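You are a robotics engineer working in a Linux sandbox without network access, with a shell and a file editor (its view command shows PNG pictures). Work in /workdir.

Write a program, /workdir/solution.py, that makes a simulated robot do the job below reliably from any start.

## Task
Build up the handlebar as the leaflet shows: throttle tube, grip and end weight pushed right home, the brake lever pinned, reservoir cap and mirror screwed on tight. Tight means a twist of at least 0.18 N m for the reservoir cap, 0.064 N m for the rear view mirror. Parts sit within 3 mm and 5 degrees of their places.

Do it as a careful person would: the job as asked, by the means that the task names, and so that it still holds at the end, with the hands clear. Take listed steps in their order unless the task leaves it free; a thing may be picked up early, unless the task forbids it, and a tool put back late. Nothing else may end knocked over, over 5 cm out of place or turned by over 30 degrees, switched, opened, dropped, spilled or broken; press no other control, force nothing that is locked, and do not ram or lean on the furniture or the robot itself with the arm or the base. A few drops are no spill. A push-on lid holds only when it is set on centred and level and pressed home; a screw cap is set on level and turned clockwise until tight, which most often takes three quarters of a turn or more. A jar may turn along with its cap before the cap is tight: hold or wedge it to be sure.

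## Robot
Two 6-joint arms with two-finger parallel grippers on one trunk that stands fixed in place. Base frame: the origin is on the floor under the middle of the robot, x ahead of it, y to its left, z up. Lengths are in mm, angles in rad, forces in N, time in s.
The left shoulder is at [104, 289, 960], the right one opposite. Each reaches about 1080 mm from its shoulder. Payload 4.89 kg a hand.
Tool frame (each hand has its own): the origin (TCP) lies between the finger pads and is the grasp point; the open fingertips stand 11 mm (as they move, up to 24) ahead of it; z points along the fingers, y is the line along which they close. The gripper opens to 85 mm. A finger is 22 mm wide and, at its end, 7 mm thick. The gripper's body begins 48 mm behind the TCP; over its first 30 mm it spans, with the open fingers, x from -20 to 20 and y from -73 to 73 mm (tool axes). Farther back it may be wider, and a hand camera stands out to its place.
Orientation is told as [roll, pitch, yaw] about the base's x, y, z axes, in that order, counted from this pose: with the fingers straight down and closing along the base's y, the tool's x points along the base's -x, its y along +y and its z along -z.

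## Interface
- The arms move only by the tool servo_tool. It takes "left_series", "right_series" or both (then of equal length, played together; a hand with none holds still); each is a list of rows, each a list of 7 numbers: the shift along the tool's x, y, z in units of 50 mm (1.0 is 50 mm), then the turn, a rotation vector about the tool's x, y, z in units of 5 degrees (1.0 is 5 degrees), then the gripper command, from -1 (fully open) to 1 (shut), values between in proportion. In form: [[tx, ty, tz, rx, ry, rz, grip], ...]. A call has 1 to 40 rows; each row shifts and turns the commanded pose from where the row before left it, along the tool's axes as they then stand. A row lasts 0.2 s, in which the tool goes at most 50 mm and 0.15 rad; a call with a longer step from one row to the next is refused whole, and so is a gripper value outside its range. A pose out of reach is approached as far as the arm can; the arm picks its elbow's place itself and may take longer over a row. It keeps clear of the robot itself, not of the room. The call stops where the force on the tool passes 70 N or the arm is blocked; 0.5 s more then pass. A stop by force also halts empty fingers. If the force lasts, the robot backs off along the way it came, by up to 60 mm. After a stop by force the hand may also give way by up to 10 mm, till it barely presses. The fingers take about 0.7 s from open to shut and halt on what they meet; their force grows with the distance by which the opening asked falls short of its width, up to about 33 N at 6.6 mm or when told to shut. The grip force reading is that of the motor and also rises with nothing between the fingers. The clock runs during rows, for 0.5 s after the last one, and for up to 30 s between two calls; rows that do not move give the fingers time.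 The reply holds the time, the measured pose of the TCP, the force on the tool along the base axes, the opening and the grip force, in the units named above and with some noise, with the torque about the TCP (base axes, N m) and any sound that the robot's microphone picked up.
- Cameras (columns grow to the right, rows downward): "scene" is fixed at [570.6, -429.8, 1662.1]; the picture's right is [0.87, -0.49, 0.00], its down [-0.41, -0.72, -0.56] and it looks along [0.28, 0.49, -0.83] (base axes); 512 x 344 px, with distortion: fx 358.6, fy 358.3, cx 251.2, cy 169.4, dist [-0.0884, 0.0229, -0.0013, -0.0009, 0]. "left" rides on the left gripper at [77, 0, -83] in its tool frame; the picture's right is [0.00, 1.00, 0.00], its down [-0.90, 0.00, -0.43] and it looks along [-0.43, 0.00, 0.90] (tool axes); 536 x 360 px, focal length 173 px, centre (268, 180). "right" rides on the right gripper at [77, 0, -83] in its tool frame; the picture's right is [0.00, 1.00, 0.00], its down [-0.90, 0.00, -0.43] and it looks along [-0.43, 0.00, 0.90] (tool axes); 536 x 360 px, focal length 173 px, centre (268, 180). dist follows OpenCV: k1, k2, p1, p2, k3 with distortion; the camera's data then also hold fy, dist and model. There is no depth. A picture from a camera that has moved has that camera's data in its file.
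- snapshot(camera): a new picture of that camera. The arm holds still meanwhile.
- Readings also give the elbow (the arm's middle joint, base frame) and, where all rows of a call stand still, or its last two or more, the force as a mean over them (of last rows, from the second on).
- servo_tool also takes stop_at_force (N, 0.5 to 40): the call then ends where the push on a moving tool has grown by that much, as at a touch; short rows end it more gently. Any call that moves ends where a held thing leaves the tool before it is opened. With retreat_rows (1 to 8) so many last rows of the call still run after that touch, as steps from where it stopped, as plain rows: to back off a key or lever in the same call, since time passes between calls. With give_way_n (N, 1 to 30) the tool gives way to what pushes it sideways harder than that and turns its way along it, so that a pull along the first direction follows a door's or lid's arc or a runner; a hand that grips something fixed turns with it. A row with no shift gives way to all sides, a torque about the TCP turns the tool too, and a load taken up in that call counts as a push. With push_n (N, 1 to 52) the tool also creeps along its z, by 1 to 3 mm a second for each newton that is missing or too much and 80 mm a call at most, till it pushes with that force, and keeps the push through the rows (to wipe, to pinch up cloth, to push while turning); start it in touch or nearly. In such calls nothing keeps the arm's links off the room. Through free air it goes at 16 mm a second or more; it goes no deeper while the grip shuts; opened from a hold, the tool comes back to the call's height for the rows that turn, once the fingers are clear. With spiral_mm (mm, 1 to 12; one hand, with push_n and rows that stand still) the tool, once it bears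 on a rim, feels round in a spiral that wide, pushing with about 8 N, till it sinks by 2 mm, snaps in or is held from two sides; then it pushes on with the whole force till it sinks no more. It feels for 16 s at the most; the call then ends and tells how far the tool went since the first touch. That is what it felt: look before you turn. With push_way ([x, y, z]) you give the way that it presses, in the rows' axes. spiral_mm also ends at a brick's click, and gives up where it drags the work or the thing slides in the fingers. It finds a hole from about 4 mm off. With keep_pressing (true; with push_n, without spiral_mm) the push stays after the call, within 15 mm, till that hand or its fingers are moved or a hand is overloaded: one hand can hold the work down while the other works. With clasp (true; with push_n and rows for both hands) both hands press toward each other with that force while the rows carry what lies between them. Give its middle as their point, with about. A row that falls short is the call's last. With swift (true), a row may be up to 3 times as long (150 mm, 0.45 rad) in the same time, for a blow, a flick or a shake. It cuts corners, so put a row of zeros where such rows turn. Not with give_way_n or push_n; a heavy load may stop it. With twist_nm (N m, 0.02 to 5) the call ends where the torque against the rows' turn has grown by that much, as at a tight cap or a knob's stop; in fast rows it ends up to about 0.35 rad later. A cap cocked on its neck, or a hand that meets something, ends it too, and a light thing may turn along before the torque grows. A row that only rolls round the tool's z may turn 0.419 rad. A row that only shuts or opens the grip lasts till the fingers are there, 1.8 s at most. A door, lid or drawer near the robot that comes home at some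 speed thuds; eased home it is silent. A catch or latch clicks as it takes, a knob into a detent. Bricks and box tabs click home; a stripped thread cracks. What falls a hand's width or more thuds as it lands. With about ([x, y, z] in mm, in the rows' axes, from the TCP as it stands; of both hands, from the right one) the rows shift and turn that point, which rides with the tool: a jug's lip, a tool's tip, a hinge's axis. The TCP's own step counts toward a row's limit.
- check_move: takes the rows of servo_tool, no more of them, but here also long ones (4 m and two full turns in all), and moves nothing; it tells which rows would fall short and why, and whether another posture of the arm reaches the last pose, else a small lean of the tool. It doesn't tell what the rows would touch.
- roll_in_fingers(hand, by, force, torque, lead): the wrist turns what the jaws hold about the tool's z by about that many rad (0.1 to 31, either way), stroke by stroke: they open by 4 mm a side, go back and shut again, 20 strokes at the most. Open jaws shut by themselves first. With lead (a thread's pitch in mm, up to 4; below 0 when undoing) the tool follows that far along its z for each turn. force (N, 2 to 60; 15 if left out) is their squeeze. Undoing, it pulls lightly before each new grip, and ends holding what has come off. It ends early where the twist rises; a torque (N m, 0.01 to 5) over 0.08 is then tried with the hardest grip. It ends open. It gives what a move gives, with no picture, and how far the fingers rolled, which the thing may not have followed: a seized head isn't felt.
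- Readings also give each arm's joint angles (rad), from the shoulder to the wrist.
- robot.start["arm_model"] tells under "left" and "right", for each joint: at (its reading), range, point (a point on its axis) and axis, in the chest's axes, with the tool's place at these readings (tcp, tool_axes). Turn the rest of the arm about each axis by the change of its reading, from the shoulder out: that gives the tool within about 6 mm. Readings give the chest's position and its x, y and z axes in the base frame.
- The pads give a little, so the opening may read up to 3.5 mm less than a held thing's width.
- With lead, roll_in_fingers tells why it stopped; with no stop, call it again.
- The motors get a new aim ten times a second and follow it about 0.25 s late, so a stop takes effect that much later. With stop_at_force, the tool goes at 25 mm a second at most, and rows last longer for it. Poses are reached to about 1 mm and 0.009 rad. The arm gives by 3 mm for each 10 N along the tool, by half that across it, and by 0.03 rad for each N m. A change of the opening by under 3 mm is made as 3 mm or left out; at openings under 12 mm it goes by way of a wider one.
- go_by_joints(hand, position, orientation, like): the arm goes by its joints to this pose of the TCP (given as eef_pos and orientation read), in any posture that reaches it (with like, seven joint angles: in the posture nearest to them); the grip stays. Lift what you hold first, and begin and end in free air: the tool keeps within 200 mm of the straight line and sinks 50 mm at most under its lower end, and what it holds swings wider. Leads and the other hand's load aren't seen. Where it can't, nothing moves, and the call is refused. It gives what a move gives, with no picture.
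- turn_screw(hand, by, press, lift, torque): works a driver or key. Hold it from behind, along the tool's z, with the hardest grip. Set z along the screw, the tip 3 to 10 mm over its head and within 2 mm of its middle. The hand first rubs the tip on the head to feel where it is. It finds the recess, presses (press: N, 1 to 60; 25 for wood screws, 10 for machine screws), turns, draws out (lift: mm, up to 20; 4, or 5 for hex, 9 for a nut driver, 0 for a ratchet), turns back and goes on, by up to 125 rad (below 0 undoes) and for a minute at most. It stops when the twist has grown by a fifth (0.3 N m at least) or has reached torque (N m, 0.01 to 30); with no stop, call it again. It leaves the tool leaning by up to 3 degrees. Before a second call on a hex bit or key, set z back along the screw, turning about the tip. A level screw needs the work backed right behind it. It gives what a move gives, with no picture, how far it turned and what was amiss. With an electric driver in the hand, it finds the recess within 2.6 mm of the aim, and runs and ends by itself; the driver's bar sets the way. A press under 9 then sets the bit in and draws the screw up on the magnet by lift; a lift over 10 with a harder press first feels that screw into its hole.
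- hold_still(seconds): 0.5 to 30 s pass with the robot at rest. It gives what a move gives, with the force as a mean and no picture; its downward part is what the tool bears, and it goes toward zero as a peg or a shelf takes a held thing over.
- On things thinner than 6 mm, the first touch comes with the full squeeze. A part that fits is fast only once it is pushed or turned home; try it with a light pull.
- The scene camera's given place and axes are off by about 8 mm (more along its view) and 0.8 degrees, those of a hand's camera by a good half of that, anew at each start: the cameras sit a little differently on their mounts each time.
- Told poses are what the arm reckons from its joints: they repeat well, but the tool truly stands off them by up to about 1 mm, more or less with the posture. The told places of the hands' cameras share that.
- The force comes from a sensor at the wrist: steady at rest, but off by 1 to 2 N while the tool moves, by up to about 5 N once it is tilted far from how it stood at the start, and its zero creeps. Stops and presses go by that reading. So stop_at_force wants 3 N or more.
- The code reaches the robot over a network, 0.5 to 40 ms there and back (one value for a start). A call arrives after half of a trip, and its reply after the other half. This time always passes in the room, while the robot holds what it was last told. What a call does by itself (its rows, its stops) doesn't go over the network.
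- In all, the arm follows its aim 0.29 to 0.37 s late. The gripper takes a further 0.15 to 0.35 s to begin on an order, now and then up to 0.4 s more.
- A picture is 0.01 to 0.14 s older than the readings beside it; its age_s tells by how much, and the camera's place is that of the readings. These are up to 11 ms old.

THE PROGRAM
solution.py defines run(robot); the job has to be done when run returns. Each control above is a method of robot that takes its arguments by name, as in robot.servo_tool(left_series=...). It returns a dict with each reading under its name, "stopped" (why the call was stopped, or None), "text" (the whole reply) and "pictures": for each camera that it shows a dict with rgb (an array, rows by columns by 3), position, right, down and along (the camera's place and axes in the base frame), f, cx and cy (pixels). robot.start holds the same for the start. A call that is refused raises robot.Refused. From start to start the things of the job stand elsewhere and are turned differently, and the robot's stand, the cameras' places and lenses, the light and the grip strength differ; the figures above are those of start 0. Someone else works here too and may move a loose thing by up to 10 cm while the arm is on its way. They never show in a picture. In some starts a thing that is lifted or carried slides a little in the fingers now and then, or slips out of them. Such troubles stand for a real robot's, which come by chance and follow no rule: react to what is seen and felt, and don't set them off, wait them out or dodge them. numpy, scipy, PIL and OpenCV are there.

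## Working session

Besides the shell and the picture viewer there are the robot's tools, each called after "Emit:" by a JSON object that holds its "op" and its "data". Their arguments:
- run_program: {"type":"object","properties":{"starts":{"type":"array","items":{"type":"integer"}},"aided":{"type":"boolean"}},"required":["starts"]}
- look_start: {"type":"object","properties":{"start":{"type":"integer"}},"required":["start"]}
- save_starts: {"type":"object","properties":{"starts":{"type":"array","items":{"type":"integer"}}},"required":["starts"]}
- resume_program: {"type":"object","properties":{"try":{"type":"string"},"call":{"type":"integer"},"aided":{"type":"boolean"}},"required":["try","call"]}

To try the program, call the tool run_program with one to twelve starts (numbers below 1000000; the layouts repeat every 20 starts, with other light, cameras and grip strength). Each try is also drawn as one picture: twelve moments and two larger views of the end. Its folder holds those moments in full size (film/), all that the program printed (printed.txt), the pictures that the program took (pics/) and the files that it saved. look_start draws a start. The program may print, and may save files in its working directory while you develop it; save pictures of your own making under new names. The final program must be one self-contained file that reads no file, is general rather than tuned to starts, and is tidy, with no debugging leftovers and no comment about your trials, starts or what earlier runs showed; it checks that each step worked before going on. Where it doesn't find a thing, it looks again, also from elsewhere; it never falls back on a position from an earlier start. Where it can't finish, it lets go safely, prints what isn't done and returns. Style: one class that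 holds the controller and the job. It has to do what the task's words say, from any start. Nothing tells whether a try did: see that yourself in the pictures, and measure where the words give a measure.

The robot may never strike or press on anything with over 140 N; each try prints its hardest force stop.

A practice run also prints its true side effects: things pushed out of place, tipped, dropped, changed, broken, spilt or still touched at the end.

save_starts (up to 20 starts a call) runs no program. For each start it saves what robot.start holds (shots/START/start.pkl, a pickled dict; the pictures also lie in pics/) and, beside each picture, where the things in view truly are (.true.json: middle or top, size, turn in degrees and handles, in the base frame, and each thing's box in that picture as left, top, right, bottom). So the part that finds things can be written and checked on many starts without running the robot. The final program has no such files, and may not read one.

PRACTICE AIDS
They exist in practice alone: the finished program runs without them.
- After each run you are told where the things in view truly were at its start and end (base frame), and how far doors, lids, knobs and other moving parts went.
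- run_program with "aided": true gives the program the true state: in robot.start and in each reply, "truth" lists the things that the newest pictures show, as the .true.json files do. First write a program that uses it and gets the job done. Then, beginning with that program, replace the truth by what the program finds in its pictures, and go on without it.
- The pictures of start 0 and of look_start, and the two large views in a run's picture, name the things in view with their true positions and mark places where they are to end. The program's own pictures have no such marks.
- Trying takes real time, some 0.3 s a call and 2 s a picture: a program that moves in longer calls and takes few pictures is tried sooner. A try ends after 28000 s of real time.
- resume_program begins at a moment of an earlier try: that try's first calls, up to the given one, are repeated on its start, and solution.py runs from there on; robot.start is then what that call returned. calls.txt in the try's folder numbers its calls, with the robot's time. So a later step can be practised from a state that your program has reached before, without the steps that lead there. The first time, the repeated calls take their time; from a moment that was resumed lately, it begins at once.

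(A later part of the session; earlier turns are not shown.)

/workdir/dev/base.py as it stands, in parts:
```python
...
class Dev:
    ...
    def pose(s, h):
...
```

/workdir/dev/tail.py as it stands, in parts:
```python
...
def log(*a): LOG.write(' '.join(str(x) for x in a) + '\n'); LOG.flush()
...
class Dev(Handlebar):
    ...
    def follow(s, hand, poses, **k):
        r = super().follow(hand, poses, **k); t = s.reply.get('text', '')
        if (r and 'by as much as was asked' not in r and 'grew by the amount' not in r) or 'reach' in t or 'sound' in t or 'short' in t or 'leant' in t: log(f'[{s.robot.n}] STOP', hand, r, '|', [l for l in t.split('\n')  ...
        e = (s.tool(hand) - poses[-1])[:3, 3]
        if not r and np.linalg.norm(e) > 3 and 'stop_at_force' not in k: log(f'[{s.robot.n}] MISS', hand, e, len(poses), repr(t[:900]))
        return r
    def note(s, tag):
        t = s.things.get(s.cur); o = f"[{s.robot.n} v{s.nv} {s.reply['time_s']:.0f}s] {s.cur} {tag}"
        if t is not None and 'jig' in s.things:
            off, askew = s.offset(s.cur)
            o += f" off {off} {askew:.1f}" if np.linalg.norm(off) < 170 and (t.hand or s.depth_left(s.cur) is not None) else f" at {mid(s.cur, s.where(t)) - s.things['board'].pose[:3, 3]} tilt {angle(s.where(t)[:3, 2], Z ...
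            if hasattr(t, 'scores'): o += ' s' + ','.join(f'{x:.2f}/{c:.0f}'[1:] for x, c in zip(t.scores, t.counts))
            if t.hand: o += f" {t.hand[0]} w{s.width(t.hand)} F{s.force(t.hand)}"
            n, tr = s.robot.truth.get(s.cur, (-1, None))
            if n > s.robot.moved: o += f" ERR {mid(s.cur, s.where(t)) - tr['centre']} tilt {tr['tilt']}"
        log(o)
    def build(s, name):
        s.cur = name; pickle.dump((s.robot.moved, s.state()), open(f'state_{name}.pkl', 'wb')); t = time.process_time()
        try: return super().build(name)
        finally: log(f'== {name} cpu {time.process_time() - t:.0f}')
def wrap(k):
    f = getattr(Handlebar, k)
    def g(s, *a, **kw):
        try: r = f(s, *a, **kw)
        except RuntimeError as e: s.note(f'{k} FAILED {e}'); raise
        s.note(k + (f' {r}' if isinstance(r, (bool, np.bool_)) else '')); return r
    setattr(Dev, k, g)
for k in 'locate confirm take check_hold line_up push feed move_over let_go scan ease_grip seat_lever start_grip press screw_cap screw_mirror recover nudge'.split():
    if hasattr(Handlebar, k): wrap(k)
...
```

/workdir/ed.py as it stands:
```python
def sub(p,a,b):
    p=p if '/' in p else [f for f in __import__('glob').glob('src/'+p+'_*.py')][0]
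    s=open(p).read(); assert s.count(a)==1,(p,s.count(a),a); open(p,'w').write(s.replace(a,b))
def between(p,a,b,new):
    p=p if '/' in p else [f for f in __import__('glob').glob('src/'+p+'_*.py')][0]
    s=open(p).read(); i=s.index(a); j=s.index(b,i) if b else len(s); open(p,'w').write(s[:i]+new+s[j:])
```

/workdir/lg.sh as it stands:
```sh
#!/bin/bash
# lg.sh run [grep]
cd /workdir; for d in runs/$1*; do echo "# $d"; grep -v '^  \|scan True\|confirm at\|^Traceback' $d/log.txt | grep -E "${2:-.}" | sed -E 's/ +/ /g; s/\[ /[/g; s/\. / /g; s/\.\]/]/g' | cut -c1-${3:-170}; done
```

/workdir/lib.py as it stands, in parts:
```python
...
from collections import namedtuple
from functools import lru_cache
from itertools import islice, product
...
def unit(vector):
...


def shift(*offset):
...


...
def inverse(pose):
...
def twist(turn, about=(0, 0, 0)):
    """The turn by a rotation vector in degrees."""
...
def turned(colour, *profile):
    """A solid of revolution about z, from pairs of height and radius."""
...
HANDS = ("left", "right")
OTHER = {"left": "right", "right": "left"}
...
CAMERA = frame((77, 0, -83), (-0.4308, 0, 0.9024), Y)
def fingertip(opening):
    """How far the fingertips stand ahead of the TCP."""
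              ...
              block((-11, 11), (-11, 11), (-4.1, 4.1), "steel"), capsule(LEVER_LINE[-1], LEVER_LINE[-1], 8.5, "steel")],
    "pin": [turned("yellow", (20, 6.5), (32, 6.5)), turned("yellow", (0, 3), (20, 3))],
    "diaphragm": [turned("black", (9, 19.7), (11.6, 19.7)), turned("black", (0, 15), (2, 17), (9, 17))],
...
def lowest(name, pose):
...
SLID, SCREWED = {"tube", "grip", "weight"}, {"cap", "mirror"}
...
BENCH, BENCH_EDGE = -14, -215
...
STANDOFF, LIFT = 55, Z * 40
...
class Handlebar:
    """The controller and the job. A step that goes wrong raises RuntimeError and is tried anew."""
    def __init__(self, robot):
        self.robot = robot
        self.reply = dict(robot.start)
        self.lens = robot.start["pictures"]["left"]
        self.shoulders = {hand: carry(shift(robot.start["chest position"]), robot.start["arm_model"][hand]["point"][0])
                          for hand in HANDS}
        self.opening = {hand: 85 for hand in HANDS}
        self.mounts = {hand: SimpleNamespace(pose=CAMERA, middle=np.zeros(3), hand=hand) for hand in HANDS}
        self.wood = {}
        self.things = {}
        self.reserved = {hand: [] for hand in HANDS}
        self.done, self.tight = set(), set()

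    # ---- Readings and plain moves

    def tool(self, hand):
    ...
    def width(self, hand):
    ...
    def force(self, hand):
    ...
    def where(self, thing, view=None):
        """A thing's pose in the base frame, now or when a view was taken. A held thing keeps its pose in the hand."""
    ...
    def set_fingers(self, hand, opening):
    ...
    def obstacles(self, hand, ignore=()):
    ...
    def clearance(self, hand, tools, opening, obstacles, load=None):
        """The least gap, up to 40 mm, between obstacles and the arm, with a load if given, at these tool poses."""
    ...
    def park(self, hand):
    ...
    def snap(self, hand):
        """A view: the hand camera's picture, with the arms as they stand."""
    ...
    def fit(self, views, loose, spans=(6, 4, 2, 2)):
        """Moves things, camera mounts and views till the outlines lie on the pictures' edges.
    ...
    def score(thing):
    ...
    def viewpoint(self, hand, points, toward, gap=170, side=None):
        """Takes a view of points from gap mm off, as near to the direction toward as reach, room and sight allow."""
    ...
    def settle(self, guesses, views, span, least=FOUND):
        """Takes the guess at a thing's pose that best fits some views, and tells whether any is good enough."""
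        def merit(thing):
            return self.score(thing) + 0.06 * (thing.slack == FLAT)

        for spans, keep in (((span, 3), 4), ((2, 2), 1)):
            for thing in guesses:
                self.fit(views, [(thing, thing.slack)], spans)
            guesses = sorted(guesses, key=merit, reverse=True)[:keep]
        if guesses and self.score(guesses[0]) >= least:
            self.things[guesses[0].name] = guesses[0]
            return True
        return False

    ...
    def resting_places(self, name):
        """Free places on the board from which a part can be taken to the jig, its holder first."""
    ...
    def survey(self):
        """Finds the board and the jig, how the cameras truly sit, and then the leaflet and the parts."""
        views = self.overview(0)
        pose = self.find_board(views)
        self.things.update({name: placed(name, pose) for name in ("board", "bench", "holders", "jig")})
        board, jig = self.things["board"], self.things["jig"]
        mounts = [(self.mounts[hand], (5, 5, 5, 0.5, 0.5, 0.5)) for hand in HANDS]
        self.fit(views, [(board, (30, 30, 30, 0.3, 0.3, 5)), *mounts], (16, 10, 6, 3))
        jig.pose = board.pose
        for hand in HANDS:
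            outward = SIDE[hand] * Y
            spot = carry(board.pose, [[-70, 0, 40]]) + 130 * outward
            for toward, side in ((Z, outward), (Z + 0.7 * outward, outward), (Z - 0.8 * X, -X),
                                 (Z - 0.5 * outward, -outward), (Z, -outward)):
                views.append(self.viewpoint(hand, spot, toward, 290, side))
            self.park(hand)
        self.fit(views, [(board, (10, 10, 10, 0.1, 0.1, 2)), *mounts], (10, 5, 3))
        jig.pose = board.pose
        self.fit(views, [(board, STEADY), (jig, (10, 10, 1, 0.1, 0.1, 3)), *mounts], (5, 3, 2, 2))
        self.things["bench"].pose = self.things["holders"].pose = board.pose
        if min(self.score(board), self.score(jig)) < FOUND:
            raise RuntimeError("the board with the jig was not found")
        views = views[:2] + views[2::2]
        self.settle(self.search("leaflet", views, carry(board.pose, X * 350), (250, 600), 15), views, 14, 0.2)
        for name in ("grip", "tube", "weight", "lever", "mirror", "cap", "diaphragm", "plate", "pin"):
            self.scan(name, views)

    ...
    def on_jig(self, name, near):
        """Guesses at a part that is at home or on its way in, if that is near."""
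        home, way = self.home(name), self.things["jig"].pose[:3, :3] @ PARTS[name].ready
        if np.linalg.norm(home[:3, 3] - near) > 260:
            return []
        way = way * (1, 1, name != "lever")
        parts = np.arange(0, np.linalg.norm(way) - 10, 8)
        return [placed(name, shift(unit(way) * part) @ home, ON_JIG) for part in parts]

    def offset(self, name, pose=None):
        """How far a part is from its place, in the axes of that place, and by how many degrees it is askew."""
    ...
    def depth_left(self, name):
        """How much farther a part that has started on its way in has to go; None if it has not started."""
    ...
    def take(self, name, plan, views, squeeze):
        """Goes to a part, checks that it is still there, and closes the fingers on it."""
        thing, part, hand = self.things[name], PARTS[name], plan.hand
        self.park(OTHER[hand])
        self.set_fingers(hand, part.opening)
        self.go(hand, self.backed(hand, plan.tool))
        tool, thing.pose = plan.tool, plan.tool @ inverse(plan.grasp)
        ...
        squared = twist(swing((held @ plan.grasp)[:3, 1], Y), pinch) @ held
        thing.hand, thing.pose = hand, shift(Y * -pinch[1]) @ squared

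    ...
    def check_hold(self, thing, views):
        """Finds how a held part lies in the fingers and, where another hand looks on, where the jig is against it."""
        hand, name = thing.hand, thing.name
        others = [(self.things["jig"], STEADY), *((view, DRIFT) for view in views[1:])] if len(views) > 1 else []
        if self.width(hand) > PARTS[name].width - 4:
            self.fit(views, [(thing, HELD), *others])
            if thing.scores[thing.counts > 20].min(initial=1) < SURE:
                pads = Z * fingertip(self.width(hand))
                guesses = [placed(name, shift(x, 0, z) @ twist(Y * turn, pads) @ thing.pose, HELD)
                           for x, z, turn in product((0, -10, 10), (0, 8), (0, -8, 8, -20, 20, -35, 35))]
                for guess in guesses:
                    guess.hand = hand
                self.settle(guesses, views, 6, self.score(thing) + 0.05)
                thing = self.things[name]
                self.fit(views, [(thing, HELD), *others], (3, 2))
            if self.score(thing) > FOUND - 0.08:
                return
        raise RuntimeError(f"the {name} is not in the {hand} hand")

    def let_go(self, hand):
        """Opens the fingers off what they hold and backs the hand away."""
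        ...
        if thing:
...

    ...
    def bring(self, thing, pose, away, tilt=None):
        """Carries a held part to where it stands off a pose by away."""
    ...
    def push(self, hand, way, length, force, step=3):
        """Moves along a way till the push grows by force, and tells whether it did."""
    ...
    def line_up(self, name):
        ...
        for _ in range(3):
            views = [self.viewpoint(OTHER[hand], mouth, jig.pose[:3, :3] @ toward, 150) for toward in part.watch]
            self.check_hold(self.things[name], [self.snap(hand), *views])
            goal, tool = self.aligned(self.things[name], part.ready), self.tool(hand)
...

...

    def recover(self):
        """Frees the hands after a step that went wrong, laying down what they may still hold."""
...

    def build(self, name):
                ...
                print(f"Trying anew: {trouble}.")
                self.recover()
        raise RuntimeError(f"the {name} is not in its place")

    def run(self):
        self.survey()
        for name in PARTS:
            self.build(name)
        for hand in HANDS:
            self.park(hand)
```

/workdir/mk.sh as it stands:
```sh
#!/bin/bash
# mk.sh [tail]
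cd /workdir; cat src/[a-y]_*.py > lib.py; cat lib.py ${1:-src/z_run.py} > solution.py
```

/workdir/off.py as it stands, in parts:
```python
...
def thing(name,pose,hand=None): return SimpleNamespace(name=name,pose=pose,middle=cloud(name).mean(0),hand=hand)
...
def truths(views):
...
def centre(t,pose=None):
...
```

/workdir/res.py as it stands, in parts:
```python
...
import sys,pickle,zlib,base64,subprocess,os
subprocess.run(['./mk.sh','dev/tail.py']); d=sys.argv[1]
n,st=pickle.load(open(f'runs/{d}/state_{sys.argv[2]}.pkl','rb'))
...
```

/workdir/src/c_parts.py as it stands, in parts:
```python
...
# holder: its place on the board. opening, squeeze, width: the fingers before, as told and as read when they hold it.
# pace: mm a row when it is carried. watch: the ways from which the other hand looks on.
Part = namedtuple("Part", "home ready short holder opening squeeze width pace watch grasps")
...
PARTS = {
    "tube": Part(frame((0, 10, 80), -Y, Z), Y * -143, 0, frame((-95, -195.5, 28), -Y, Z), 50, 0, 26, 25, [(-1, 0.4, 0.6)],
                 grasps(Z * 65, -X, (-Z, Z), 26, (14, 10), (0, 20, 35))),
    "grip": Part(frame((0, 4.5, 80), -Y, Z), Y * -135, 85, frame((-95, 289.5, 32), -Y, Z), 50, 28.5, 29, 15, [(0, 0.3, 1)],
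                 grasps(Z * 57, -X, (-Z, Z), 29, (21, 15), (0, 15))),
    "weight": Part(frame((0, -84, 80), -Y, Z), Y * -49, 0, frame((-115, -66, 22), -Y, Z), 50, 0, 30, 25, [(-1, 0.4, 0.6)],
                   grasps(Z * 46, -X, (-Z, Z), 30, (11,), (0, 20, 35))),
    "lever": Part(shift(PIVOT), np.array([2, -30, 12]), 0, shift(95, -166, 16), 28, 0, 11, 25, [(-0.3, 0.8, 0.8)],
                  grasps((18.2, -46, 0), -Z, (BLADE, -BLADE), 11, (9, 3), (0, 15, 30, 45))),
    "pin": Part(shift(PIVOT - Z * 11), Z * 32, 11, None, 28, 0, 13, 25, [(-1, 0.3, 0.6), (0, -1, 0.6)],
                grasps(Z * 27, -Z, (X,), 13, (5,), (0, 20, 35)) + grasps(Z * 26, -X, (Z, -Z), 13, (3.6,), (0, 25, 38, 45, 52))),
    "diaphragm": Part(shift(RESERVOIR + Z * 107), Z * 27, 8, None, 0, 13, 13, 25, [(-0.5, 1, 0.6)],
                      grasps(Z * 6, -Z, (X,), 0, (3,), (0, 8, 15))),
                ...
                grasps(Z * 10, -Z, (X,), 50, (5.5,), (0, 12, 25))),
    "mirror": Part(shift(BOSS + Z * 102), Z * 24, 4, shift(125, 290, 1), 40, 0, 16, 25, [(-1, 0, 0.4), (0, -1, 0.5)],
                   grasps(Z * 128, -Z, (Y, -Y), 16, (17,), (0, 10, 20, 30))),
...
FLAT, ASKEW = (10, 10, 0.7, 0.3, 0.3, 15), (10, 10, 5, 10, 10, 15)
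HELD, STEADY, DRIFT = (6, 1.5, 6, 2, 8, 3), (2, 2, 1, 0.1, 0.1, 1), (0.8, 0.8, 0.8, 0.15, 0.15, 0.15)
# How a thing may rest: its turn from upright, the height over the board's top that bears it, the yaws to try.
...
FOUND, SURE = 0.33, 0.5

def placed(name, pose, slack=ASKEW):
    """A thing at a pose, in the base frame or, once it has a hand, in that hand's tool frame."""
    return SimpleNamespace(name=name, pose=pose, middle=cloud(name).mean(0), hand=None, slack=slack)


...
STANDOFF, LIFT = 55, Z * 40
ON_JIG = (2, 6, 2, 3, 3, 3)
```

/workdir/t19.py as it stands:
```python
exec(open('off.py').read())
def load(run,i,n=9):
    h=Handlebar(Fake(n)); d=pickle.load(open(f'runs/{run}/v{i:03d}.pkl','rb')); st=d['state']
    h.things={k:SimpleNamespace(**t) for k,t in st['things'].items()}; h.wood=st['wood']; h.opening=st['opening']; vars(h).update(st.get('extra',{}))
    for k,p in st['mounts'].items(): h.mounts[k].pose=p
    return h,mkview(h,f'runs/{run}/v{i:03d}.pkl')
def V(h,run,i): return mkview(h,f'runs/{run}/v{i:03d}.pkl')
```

View /workdir/v/a.png

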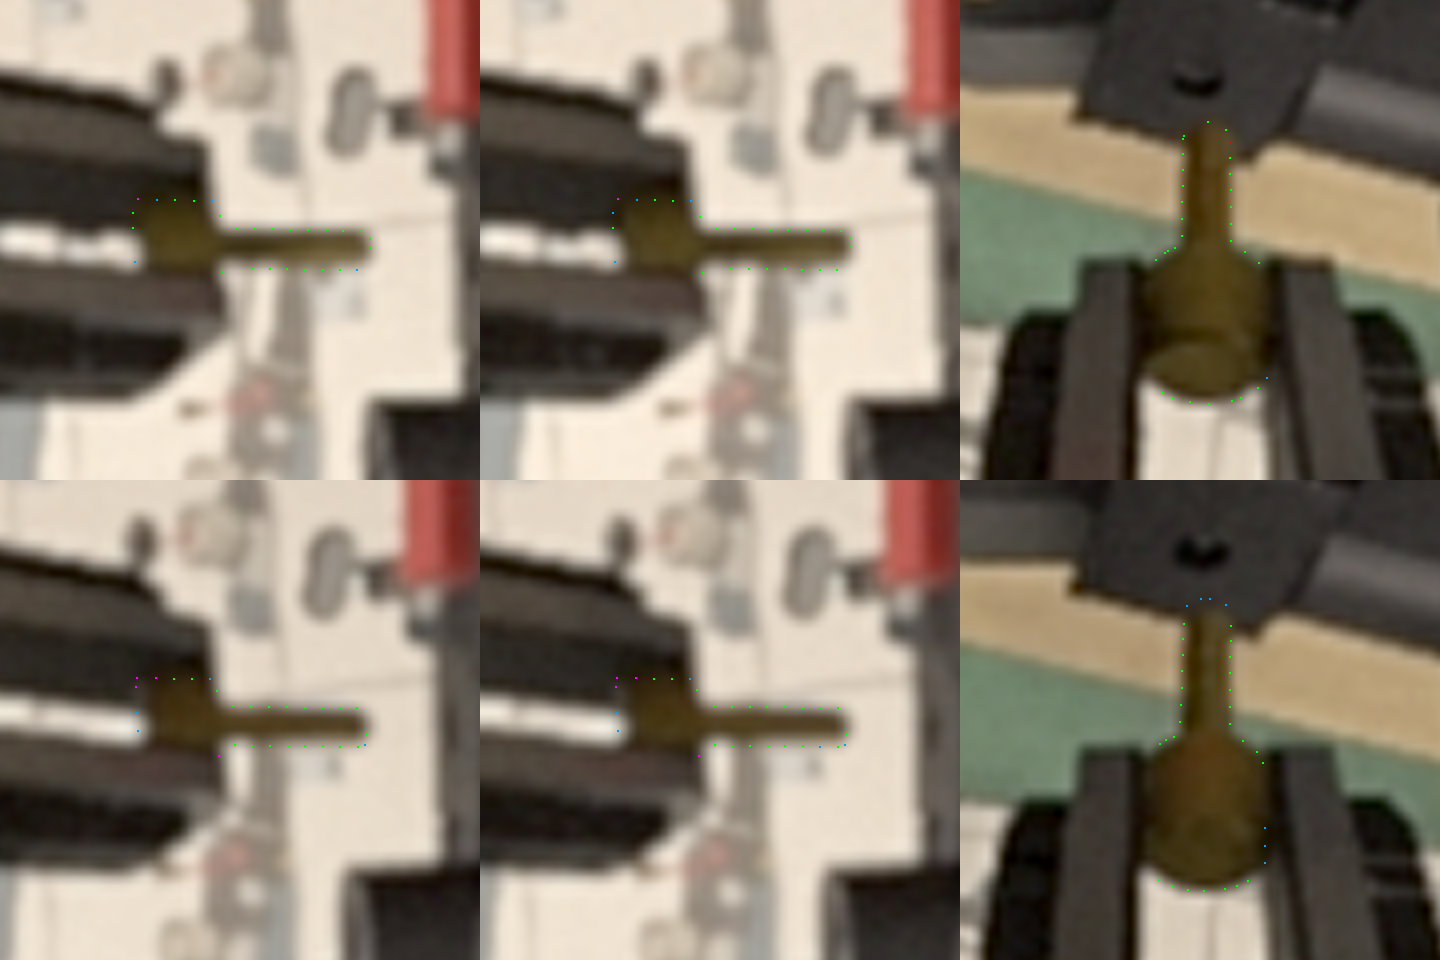

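```bash
cd /workdir && cat > /tmp/e.py <<'EOF'
from ed import *
sub('b','''[turned("yellow", (20, 6.5), (32, 6.5)), turned("yellow", (0, 3), (20, 3))]''','''[turned("yellow", (21, 6.1), (31.7, 6.1)), turned("yellow", (0, 2), (0.6, 2.6), (21, 2.6))]''')
between('g','''        hand, name = thing.hand, thing.name
        others = [''','''    def let_go''','''        hand, name = thing.hand, thing.name
        if len(views) > 1:
            self.fit(views, [(self.things["jig"], STEADY), *((view, DRIFT) for view in views[1:])], (4, 2, 2))
        if self.width(hand) > PARTS[name].width - 4:
            self.settle([placed(name, thing.pose, slack, hand) for slack in (FIRM, HELD)], views, 5, 0)
            held, pads = self.things[name], Z * fingertip(self.width(hand))
            if held.scores[held.counts > 15].min(initial=1) < SURE:
                slips = product((0, -10, 10), (0, 8), (0, -8, 8, -20, 20, -35, 35))
                self.settle([placed(name, shift(x, 0, z) @ twist(Y * turn, pads) @ thing.pose, HELD, hand) for x, z, turn in slips],
                            views, 6, self.score(held) + 0.08)
            if self.score(self.things[name]) > FOUND - 0.08:
                return
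        raise RuntimeError(f"the {name} is not in the {hand} hand")

''')
sub('c','def placed(name, pose, slack=ASKEW):','def placed(name, pose, slack=ASKEW, hand=None):')
sub('c','hand=None, slack=slack)','hand=hand, slack=slack)')
sub('c','''HELD, STEADY, DRIFT = (6, 1.5, 6, 2, 8, 3), ''','''FIRM, HELD = (0.7, 0.7, 0.7, 0.5, 0.7, 0.5), (6, 1.5, 6, 2, 8, 3)
ON_JIG, IN_JAWS = (2, 6, 2, 3, 3, 3), (3, 6, 0.1, 0.3, 0.2, 3)
STEADY, DRIFT = ''')
sub('d','''ON_JIG = (2, 6, 2, 3, 3, 3)\n''','')
sub('e','(thing.slack == FLAT)','(thing.slack in (FLAT, FIRM, IN_JAWS))')
sub('g','''        return [placed(name, shift(unit(way) * part) @ home, ON_JIG) for part in parts]''',
'''        rest, slack = (home @ twist(X * 2), IN_JAWS) if name == "lever" else (home, ON_JIG)
        return [placed(name, shift(unit(way) * part) @ rest, slack) for part in parts]''')
sub('g','''            views = [self.viewpoint(OTHER[hand], mouth, jig.pose[:3, :3] @ toward, 150) for toward in part.watch]
            self.check_hold(self.things[name], [self.snap(hand), *views])''','''            across = unit(np.cross(Z, (self.tool(hand) @ CAMERA)[:3, 3] - mouth[0]))
            across *= np.sign(across @ (self.shoulders[OTHER[hand]] - mouth[0]))
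            toward = jig.pose[:3, :3] @ part.watch if part.watch else across + 0.6 * Z
            view = self.viewpoint(OTHER[hand], mouth, toward, 150)
            self.check_hold(self.things[name], [self.snap(hand), view])''')
import re
s=open('src/c_parts.py').read()
s=s.replace('[(-1, 0.4, 0.6)]','(-1, 0.4, 0.6)').replace('[(0, 0.3, 1)]','(0, 0.3, 1)').replace('[(-0.3, 0.8, 0.8)]','(-0.3, 0.8, 0.8)').replace('[(-1, 0.3, 0.6), (0, -1, 0.6)]','None').replace('[(-0.5, 1, 0.6)]','None').replace('[(-1, 0, 0.4), (0, -1, 0.5)]','None')
s=s.replace("watch: the ways from which the other hand looks on.","watch: the way from which the other hand looks on, if not just across.")
open('src/c_parts.py','w').write(s)
EOF
python3 /tmp/e.py; cat > t23.py <<'EOF'
exec(open('t19.py').read())
R='040_start9'
for last in (12,23,34,45,56,67,76):
    h,v=load(R,last); vs=[V(h,R,i) for i in (last-2,last-1,last)]
    k=h.things['lever']; g=[placed('lever',k.pose),*h.on_jig('lever',k.pose[:3,3])]
    h.settle(g,vs,5,0); t=h.things['lever']; a=h.offset('lever')[0]
    h.fit(vs,[(t,t.slack),(h.things['jig'],STEADY),*((v,DRIFT) for v in vs[1:])],(3,2,2))
    print(a,h.offset('lever'),t.slack==IN_JAWS,t.scores,centre(t)-truths(vs)['lever']['centre'],truths(vs)['lever']['centre'])
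EOF
timeout 200 python3 t23.py; grep -n "" runs/040_start9/calls.txt | sed -n '384,388p'; python3 res.py 040_start9 pin
```

```text
[ 2.25  1.12 -0.49] (array([ 3.  ,  0.3 , -1.19]), np.float64(1.261136066777507)) False [0.59 0.67 0.62] [ 2.  -0.6 -0. ] [855.0, -49.0, 832.0]
[ 3.33 -0.19 -1.48] (array([ 3.12,  0.2 , -1.26]), np.float64(1.8185289551640287)) False [0.6  0.66 0.6 ] [ 1.63 -0.76  0.05] [855.0, -49.0, 832.0]
[ 3.46 -0.24 -2.24] (array([ 3.47,  0.39, -1.95]), np.float64(1.796648194473605)) False [0.58 0.67 0.64] [ 2.27 -0.6  -0.54] [855.0, -49.0, 832.0]
[ 3.48 -0.16 -1.68] (array([ 3.38,  0.33, -1.89]), np.float64(1.6448567676444998)) False [0.59 0.66 0.64] [ 2.42 -0.82 -0.54] [855.0, -49.0, 832.0]
[ 3.32 -0.04 -1.55] (array([ 3.03,  0.24, -1.36]), np.float64(1.3561375010698273)) False [0.57 0.66 0.62] [ 2.41 -0.59 -0.25] [855.0, -49.0, 832.0]
[ 3.44  0.24 -1.72] (array([ 3.18,  0.38, -1.45]), np.float64(1.593853272087304)) False [0.59 0.66 0.62] [ 2.01 -0.59 -0.23] [855.0, -49.0, 832.0]
[ 1.71  0.09 -1.21] (array([0.73, 0.08, 0.49]), np.float64(1.429964725526513)) False [0.59 0.61 0.61] [ 0.81 -0.64  0.77] [854.0, -49.0, 832.0]
384:384 758.3 s snapshot
385:385 760.8 s servo_tool
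386:386 760.9 s snapshot
387:387 764.6 s servo_tool
388:388 764.6 s snapshot
497 runs/040_start9/calls.txt
own call 236Traceback (most recent call last):
  File "/tmp/e.py", line 24, in <module>
    sub('d','''ON_JIG = (2, 6, 2, 3, 3, 3)\n''','')
    ~~~^^^^^^^^^^^^^^^^^^^^^^^^^^^^^^^^^^^^^^^^^^^^
  File "/workdir/ed.py", line 3, in sub
    s=open(p).read(); assert s.count(a)==1,(p,s.count(a),a); open(p,'w').write(s.replace(a,b))
                             ^^^^^^^^^^^^^
AssertionError: ('src/d_motion.py', 0, 'ON_JIG = (2, 6, 2, 3, 3, 3)\n')
```

```bash
cd /workdir && grep -n "ON_JIG" src/*; python3 - <<'EOF'
s=open('/tmp/e.py').read()
i=s.index("sub('d',")
s="from ed import *\n"+s[i:].replace("sub('d','''ON_JIG = (2, 6, 2, 3, 3, 3)\\n''','')","sub('c','''Z * 40\\nON_JIG = (2, 6, 2, 3, 3, 3)\\n''','Z * 40\\n')")
open('/tmp/e2.py','w').write(s)
EOF
PYTHONPATH=. python3 /tmp/e2.py && timeout 200 python3 t23.py; python3 res.py 040_start9 pin
```

```text
src/c_parts.py:82:ON_JIG, IN_JAWS = (2, 6, 2, 3, 3, 3), (3, 6, 0.1, 0.3, 0.2, 3)
src/c_parts.py:115:ON_JIG = (2, 6, 2, 3, 3, 3)
src/g_job.py:93:        return [placed(name, shift(unit(way) * part) @ home, ON_JIG) for part in parts]
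[ 0.48  0.49 -0.14] (array([ 0.6 , -0.08,  0.1 ]), np.float64(1.8181775877346764)) True [0.6  0.62 0.62] [ 0.84 -0.78  0.54] [855.0, -49.0, 832.0]
[ 1.18 -0.43 -0.34] (array([ 0.92, -0.16, -0.01]), np.float64(1.812590005650883)) True [0.59 0.63 0.61] [ 0.86 -0.91  0.14] [855.0, -49.0, 832.0]
[ 0.92 -0.7  -0.21] (array([ 0.78, -0.35,  0.15]), np.float64(1.8242338960822029)) True [0.57 0.65 0.62] [ 1.36 -1.08 -0.14] [855.0, -49.0, 832.0]
[ 1.73 -0.43 -0.44] (array([ 1.23, -0.2 , -0.31]), np.float64(1.6715221796112865)) True [0.58 0.64 0.61] [ 1.66 -1.17 -0.27] [855.0, -49.0, 832.0]
[ 1.32 -0.51 -0.26] (array([ 0.76, -0.28,  0.14]), np.float64(1.8388396529766515)) True [0.57 0.63 0.62] [ 1.7  -0.87 -0.15] [855.0, -49.0, 832.0]
[ 1.23 -0.12 -0.31] (array([ 0.81, -0.22,  0.11]), np.float64(1.7778436565929203)) True [0.58 0.63 0.62] [ 1.22 -0.94 -0.09] [855.0, -49.0, 832.0]
[ 0.61 -0.39 -0.3 ] (array([ 0.25, -0.11,  0.15]), np.float64(1.872984068480724)) True [0.58 0.6  0.6 ] [ 0.93 -0.72  0.05] [854.0, -49.0, 832.0]
497 runs/040_start9/calls.txt
own call 236
```

Emit:
{"op": "resume_program", "data": {"try": "040_start9", "call": 385, "aided": true}}

```text
start 9: the program ran to its end; ended at 1422 s after 253 calls; force stops 0; side effects: none; picture: runs/041_start9/film.png
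truly, at the start (base frame, mm): throttle tube middle [709.0, -288.0, 782.0], turned -39.0 degrees; rubber grip middle [709.0, 200.0, 786.0], turned -119.0 degrees; bar end weight middle [689.0, -126.0, 776.0], turned -93.0 degrees; brake lever middle [911.0, -265.0, 770.0], turned -90.0 degrees; pivot pin middle [974.0, -115.0, 756.0], turned -118.0 degrees; rubber diaphragm middle [777.0, 249.0, 760.0], turned -164.0 degrees; diaphragm plate middle [813.0, 320.0, 759.0], turned 178.0 degrees; reservoir cap middle [869.0, 195.0, 763.0], turned -90.0 degrees; rear view mirror middle [929.0, 265.0, 835.0], turned -90.0 degrees
truly, at the end (base frame, mm): rubber grip middle [803.0, -86.0, 833.0], turned 0.0 degrees; bar end weight middle [803.0, -145.0, 833.0], turned 90.0 degrees; brake lever middle [853.0, -50.0, 832.0], turned -91.0 degrees; pivot pin middle [843.0, 20.0, 839.0], turned -119.0 degrees; reservoir cap middle [847.0, 80.0, 871.0], turned -51.0 degrees; rear view mirror middle [803.0, 49.0, 937.0], turned -90.0 degrees
```

```bash
cd /workdir && ./lg.sh 041 . 170 | grep -v confirm | head -70
```

```text
# runs/041_start9
[6 v3 771s] pin locate at [169.7 -85.6 2.1] tilt 0 s.82/25,.80/25,.67/44 ERR [-0.1 -0.9 -0.2] tilt 0
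[14 v6 785s] pin take at [169.8 -86.1 2.5] tilt 0 s.79/25,.81/24,.63/44,.91/25,.89/32,.79/34 r w13.1 F[-0.1 -0.1 0.6]
[16 v7 787s] pin check_hold at [169.9 -86.2 42.3] tilt 0 s.91/29 r w13.1 F[0.4 -0.2 0.1] ERR [0.2 -0.4 -0 ] tilt 1
[20 v9 797s] pin check_hold off [-0.5 1 32.2] 0.5 s.82/29,.59/27 r w13.1 F[-0.2 0 0.5] ERR [0.8 -0.4 0.4] tilt 2
[21 v9 798s] pin line_up off [0.4 -0.4 32.1] 0.1 s.82/29,.59/27 r w13.1 F[0 0.3 0.2]
[22 v9 802s] pin push True off [0.1 -0.5 0.5] 0.1 s.82/29,.59/27 r w13.1 F[0.9 0.4 1.2]
[22 v9 802s] pin feed True off [0.1 -0.5 0.5] 0.1 s.82/29,.59/27 r w13.1 F[0.9 0.4 1.2]
[24 v9 805s] pin let_go off [0.1 -0.5 0.5] 0.1 s.82/29,.59/27
[31 v12 819s] pin locate off [-1.9 -1.1 -0.1] 4.6 s.54/26,.79/24,.80/25 ERR [-2 -0.5 -0.2] tilt 0
[34 v12 828s] pin push False off [-1.9 -1.1 -0.1] 4.6 s.54/26,.79/24,.80/25
[35] MISS left [0.1 -0.2 -3.6] 6 "time_s: 829.6\nleft_eef_pos: [843.1, 19.6, 929.5]\nleft_orientation: [0.002, -0.002, 0.787]\nleft_contact_force: [0.5, 0.4, -0.6]\nleft_
[35 v12 830s] pin press off [-1.9 -1.1 -0.1] 4.6 s.54/26,.79/24,.80/25
[41 v15 839s] pin locate off [-0.4 0.4 -0.3] 2.0 s.83/25,.72/24,.87/26 ERR [-1.3 0.2 -0.5] tilt 0
== pin cpu 9
[47 v18 849s] diaphragm locate at [-27.2 278.8 5.9] tilt 1 s.71/69,.80/72,.71/69 ERR [0.1 -0.5 -0.4] tilt 0
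[55 v21 866s] diaphragm take at [-27.1 278.3 6 ] tilt 1 s.71/73,.80/72,.70/71,.80/62,.67/74,.59/68 l w11.3 F[-0.5 0.7 4.4]
[57 v22 868s] diaphragm check_hold at [-26.7 279 44.4] tilt 1 s.65/70 l w11.3 F[-0.1 0.4 -0.1] ERR [0.6 -0.2 0 ] tilt 0
[61 v24 877s] diaphragm check_hold off [-1.6 -0.6 26 ] 0.2 s.41/72,.61/37 l w11.3 F[0.2 0.6 0.4] ERR [0.2 -0.4 0.1] tilt 1
[62 v24 879s] diaphragm line_up off [0.2 0.2 26.9] 0.2 s.41/72,.61/37 l w11.3 F[-0.1 0.3 0.1]
[63 v24 882s] diaphragm push False off [0.5 0.3 0 ] 0.1 s.41/72,.61/37 l w11.3 F[-0.7 1 5.8]
[63 v24 882s] diaphragm feed True off [0.5 0.3 0 ] 0.1 s.41/72,.61/37 l w11.3 F[-0.7 1 5.8]
[65] STOP left stopped in row 3 (left hand): the held thing left the tool; the commanded pose is now the measured one | []
[65 v24 885s] diaphragm let_go off [0.5 0.3 0 ] 0.1 s.41/72,.61/37
[72 v27 899s] diaphragm locate off [1 0.1 -0.8] 1.1 s.80/49,.54/60,.74/25 ERR [-0.3 -1.2 -0.5] tilt 0
== diaphragm cpu 11
[78 v30 910s] plate locate at [8.9 350 5.3] tilt 0 s.60/65,.81/64,.59/66 ERR [0.1 -0.3 0 ] tilt 0
[86 v33 923s] plate take at [9 350.3 5.5] tilt 0 s.59/65,.81/64,.58/66,.72/55,.62/67,.68/72 l w38.0 F[0.4 0.4 0.7]
[88 v34 925s] plate check_hold at [9.9 350.8 45.7] tilt 1 s.69/66 l w38.0 F[-0.2 0.3 0 ] ERR [1.2 -0.5 -0.6] tilt 4
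[90] MISS right [1.9 -1.4 -2.3] 19 "time_s: 935.0\nleft_eef_pos: [845.1, 79.1, 918.6]\nleft_orientation: [-0.009, -0.01, -0.176]\nleft_contact_force: [0.1, 0.7, 0.4]\nlef
[93 v36 936s] plate check_hold off [-3.3 -0.6 27.6] 0.8 s.82/68,.70/25 l w38.0 F[0 0.6 0.3] ERR [-1.7 -0.3 1 ] tilt 4
[97 v38 940s] plate check_hold off [-0.1 0.4 25 ] 0.6 s.83/69,.67/28 l w38.0 F[0 0.2 0.7] ERR [-1.5 -0.5 1.1] tilt 3
[98 v38 941s] plate line_up off [-0.1 0.2 25.1] 0.2 s.83/69,.67/28 l w38.0 F[0.3 0.3 0.2]
[99 v38 943s] plate push True off [-0.1 0.4 5.7] 0.2 s.83/69,.67/28 l w38.0 F[0.2 0.5 0.7]
[99 v38 943s] plate feed True off [-0.1 0.4 5.7] 0.2 s.83/69,.67/28 l w38.0 F[0.2 0.5 0.7]
[101 v38 947s] plate let_go off [-0.1 0.4 5.7] 0.2 s.83/69,.67/28
[108 v41 961s] plate locate off [1.6 -0.1 -0.3] 2.8 s.68/59,.71/65,.62/55 ERR [-0.5 -0.1 0.2] tilt 0
== plate cpu 8
[114 v44 981s] cap locate at [64.6 224.7 9.7] tilt 0 s.59/87,.59/89,.55/84 ERR [-0.2 -0.5 0.4] tilt 0
[122 v47 998s] cap take off [21.6 114.9 -107.1] 0.3 s.54/88,.60/89,.50/84,.74/78,.62/98,.49/104 l w49.7 F[0 0.6 0.7]
[124 v48 1000s] cap check_hold off [20.7 115.5 -66.7] 0.8 s.57/77 l w49.7 F[0 0.5 -0.3] ERR [-1.3 0.2 1.2] tilt 0
[128 v50 1008s] cap check_hold off [-0.2 -0 27.7] 0.8 s.67/61,.69/40 l w49.7 F[0.4 0.8 0.2] ERR [-0.8 -0.5 0.4] tilt 1
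[129 v50 1009s] cap line_up off [-0.5 -0.7 27.8] 0.5 s.67/61,.69/40 l w49.7 F[0.1 0.6 0.2]
[130 v50 1012s] cap push True off [-0 -0.6 5.7] 0.3 s.67/61,.69/40 l w49.7 F[0.3 0.1 1.1]
[130 v50 1012s] cap feed True off [-0 -0.6 5.7] 0.3 s.67/61,.69/40 l w49.7 F[0.3 0.1 1.1]
[132 v50 1015s] cap let_go off [-0 -0.6 5.7] 0.3 s.67/61,.69/40
[139 v53 1026s] cap locate off [0.1 -0.4 5.9] 2.0 s.78/65,.70/62,.68/63 ERR [-0.6 -1.3 0.9] tilt 0
[147 v56 1037s] cap take off [0.9 -0.1 4.9] 3.2 s.76/64,.64/64,.63/65,.61/59,.71/65,.67/72 l w49.9 F[0.2 0.4 0.8]
[150 v56 1118s] cap screw_cap off [0 -0 0] 0.0 s.76/64,.64/64,.63/65,.61/59,.71/65,.67/72
[156 v59 1127s] cap locate off [1.2 0.1 -0.6] 2.0 s.67/64,.53/77,.64/47 ERR [0.4 -0.6 -0.9] tilt 0
== cap cpu 11
[162 v62 1136s] mirror locate at [124.5 294.6 81.3] tilt 0 s.54/144,.52/120,.53/122 ERR [-0.3 -0.7 -0 ] tilt 0
[170 v65 1152s] mirror take at [124.5 294.5 81.1] tilt 0 s.55/145,.51/120,.51/121,.79/113,.72/143,.69/140 l w16.1 F[-0.1 0.5 0.6]
[172 v66 1154s] mirror check_hold at [125.2 294 120.7] tilt 0 s.73/101 l w16.1 F[-0.2 0.6 -1.5] ERR [-0.5 -1.3 -1.6] tilt 0
[176 v68 1163s] mirror check_hold off [-1.6 1.1 24 ] 0.4 s.68/73,.33/201 l w16.1 F[0.1 0.5 -1.1] ERR [-0 -0.1 -1.9] tilt 0
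[177 v68 1165s] mirror line_up off [-0.9 0.6 24.3] 0.4 s.68/73,.33/201 l w16.1 F[-0.2 0.6 -1.2]
[178 v68 1168s] mirror push True off [-1.2 0.6 2.6] 0.5 s.68/73,.33/201 l w16.1 F[-0.2 0.9 0.6]
[178 v68 1168s] mirror feed True off [-1.2 0.6 2.6] 0.5 s.68/73,.33/201 l w16.1 F[-0.2 0.9 0.6]
[180 v68 1171s] mirror let_go off [-1.2 0.6 2.6] 0.5 s.68/73,.33/201
[187 v71 1184s] mirror locate off [-1.4 -0 3.9] 0.8 s.75/124,.68/53,.77/75 ERR [-1.1 -1.2 -0.6] tilt 0
[195 v74 1197s] mirror take off [-0.7 0.5 3.9] 0.8 s.74/123,.67/55,.77/74,.75/98,.66/129,.72/122 l w16.1 F[0.8 1.1 0.2]
[198 v74 1209s] mirror let_go off [0.5 1.5 3.7] 0.6 s.74/123,.67/55,.77/74,.75/98,.66/129,.72/122
[206] MISS left [-3.7 -1 0.5] 6 "time_s: 1243.9\nleft_eef_pos: [802.2, 42.8, 1048.8]\nleft_orientation: [-0.007, -0.01, -2.895]\nleft_contact_force: [0.0, 1.0, -0.4]\nlef
[206 v74 1244s] mirror let_go off [0.5 -2 3.4] 0.7 s.74/123,.67/55,.77/74,.75/98,.66/129,.72/122
[214 v74 1278s] mirror let_go off [0.1 1.3 2.8] 0.8 s.74/123,.67/55,.77/74,.75/98,.66/129,.72/122
[222 v74 1312s] mirror let_go off [0.9 -2 1.9] 0.9 s.74/123,.67/55,.77/74,.75/98,.66/129,.72/122
[230 v74 1347s] mirror let_go off [-0.6 1.6 1.2] 1.0 s.74/123,.67/55,.77/74,.75/98,.66/129,.72/122
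[238 v74 1381s] mirror let_go off [0.8 -2.2 0.5] 1.1 s.74/123,.67/55,.77/74,.75/98,.66/129,.72/122
[246 v74 1409s] mirror let_go off [-2.4 -0.7 0.1] 1.1 s.74/123,.67/55,.77/74,.75/98,.66/129,.72/122
[246 v74 1409s] mirror screw_mirror off [-2.4 -0.7 0.1] 1.1 s.74/123,.67/55,.77/74,.75/98,.66/129,.72/122
```

View /workdir/runs/041_start9/film.png

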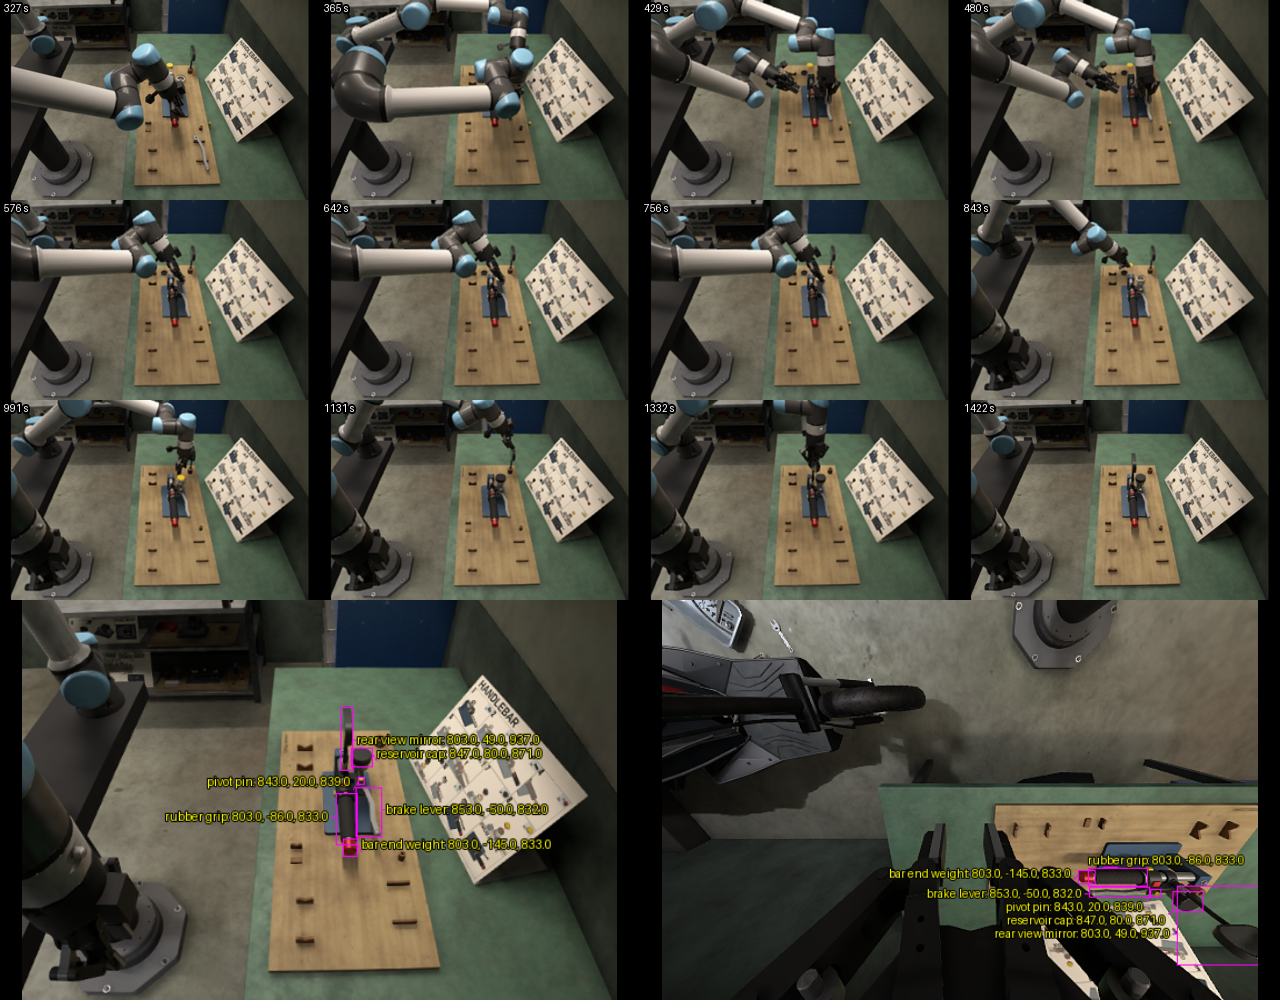

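```bash
cd /workdir && ./lg.sh 041 . 170 | tail -3; python3 - <<'EOF'
import pickle
d=pickle.load(open('/workdir/runs/041_start9/v077.pkl','rb'))
for t in d['reply']['truth']: print({k:v for k,v in t.items() if k!='box'})
EOF
tail -5 runs/041_start9/calls.txt; ls runs/041_start9 | grep -v '^v0'
```

```text
[246 v74 1409s] mirror screw_mirror off [-2.4 -0.7 0.1] 1.1 s.74/123,.67/55,.77/74,.75/98,.66/129,.72/122
[252 v77 1417s] mirror locate off [-1.7 0.1 0.5] 0.8 s.75/121,.69/54,.78/75 ERR [-0.9 -0.5 -1.3] tilt 0
== mirror cpu 12
{'name': 'throttle tube', 'centre': [803.0, -83.0, 833.0], 'size': [34.0, 34.0, 125.0], 'yaw': 154.0, 'tilt': 90, 'foot_top_z': [816.0, 850.0]}
{'name': 'rubber grip', 'centre': [803.0, -86.0, 833.0], 'size': [44.0, 44.0, 119.0], 'yaw': 0.0, 'tilt': 90, 'foot_top_z': [802.0, 864.0]}
{'name': 'bar end weight', 'centre': [803.0, -145.0, 833.0], 'size': [30.0, 30.0, 60.0], 'yaw': 90.0, 'tilt': 93, 'foot_top_z': [817.0, 850.0]}
{'name': 'brake lever', 'centre': [853.0, -50.0, 832.0], 'size': [162.0, 46.0, 16.0], 'yaw': -91.0, 'tilt': 2, 'foot_top_z': [821.0, 843.0]}
{'name': 'pivot pin', 'centre': [843.0, 20.0, 839.0], 'size': [13.0, 13.0, 32.0], 'yaw': -119.0, 'tilt': 0, 'foot_top_z': [823.0, 855.0]}
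{'name': 'diaphragm plate', 'centre': [848.0, 80.0, 871.0], 'size': [38.0, 38.0, 11.0], 'yaw': 168.0, 'tilt': 0, 'foot_top_z': [866.0, 877.0]}
{'name': 'reservoir cap', 'centre': [847.0, 80.0, 871.0], 'size': [50.0, 50.0, 18.0], 'yaw': -51.0, 'tilt': 0, 'foot_top_z': [861.0, 880.0]}
{'name': 'rear view mirror', 'centre': [803.0, 49.0, 937.0], 'size': [96.0, 16.0, 161.0], 'yaw': -90.0, 'tilt': 0, 'foot_top_z': [856.0, 1017.0]}
{'name': 'handlebar', 'centre': [818.0, -4.0, 812.0], 'size': [288.0, 126.0, 116.0], 'yaw': -90.0, 'tilt': 0, 'foot_top_z': [754.0, 870.0]}
{'name': 'handlebar board', 'centre': [804.0, -30.0, 761.0], 'size': [720.0, 330.0, 43.0], 'yaw': -90.0, 'tilt': 0, 'foot_top_z': [740.0, 783.0]}
{'name': 'handlebar leaflet', 'centre': [1142.0, 18.0, 873.0], 'size': [420.0, 193.0, 265.0], 'yaw': -79.0, 'tilt': 0, 'foot_top_z': [740.0, 1005.0]}
634 1415.1 s servo_tool
635 1415.1 s snapshot
636 1417.2 s servo_tool
637 1417.2 s snapshot
638 1421.7 s servo_tool
calls.txt
film
film.png
log.txt
pics
printed.txt
solution.py
state_cap.pkl
state_diaphragm.pkl
state_mirror.pkl
state_pin.pkl
state_plate.pkl
```

```bash
cd /workdir && cat > src/z_run.py <<'EOF'


def run(robot):
    Handlebar(robot).run()
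EOF
cat > /tmp/e.py <<'EOF'
from ed import *
sub('e','(thing.slack in (FLAT, FIRM, IN_JAWS))','(thing.slack[3] <= 1)')
sub('e','''"""Takes the guess at a thing's pose that best fits some views, and tells whether any is good enough."""''',
'''"""Takes the guess at a thing's pose that best fits some views, and tells whether any is good enough.

        A guess whose tilt is settled by what holds the thing is favoured.
        """''')
sub('c','ON_JIG, IN_JAWS = (2, 6, 2, 3, 3, 3), (3, 6, 0.1, 0.3, 0.2, 3)','ON_BAR, IN_JAWS, IN_BORE = (2, 6, 2, 3, 3, 3), (3, 6, 0.1, 0.3, 0.2, 3), (0.5, 0.5, 6, 0.5, 0.5, 6)')
sub('g','else (home, ON_JIG)','else (home, ON_BAR if name in SLID else IN_BORE)')
between('g','''    def recover(self):''','''    def build(''','''    def free(self, hand):
        """Frees a hand after a step that went wrong, laying down what it may still hold."""
        thing, self.reserved[hand] = self.load(hand), []
        if thing and self.depth_left(thing.name) is None and self.width(hand) > PARTS[thing.name].width - 4:
            self.set_fingers(hand, PARTS[thing.name].squeeze)
            for pose in [*islice(self.resting_places(thing.name), 3), self.origin]:
                with suppress(RuntimeError):
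                    self.bring(thing, pose, LIFT)
                    break
            self.push(hand, -Z, lowest(thing.name, inverse(self.things["board"].pose) @ self.where(thing)) - BENCH + 4, 3)
        if thing or self.clearance(hand, [self.tool(hand)], self.width(hand), self.obstacles(hand)) < 15:
            self.let_go(hand)

''')
sub('g','''                self.recover()
''','''                for hand in HANDS:
                    self.free(hand)
''')
between('g','''    def run(self):''',None,'''    def run(self):
        try:
            self.survey()
            for name in PARTS:
                self.build(name)
        except (RuntimeError, self.robot.Refused) as trouble:
            print(f"Stopped: {trouble}. Not done: {', '.join(name for name in PARTS if name not in self.done)}.")
        for hand in HANDS:
            with suppress(RuntimeError):
                self.park(hand)
''')
sub('g','''        thing.hand, thing.pose = hand, shift(Y * -pinch[1]) @ squared''','''        if self.depth_left(name) is None:
            self.origin = thing.pose
        thing.hand, thing.pose = hand, shift(Y * -pinch[1]) @ squared''')
sub('d','''        self.done, self.tight = set(), set()
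''','''        self.done, self.tight = set(), set()
        self.origin = None
''')
sub('a','from functools','from contextlib import suppress\nfrom functools')
sub('dev/tail.py','screw_mirror recover nudge','screw_mirror free nudge')
sub('dev/tail.py','''    def note(s, tag):''','''    def let_go(s, hand):
        if s.cur == 'mirror': log('   F', s.force(hand), np.array(s.reply[hand + '_moment']).round(2).tolist())
        super().let_go(hand)
    def note(s, tag):''')
sub('dev/tail.py','''    f = getattr(Handlebar, k)''','''    f = getattr(Dev, k)''')
sub('dev/tail.py',"repr(t[:900])","")
EOF
PYTHONPATH=. python3 /tmp/e.py && ./mk.sh dev/tail.py
```

```text
(no output)
```

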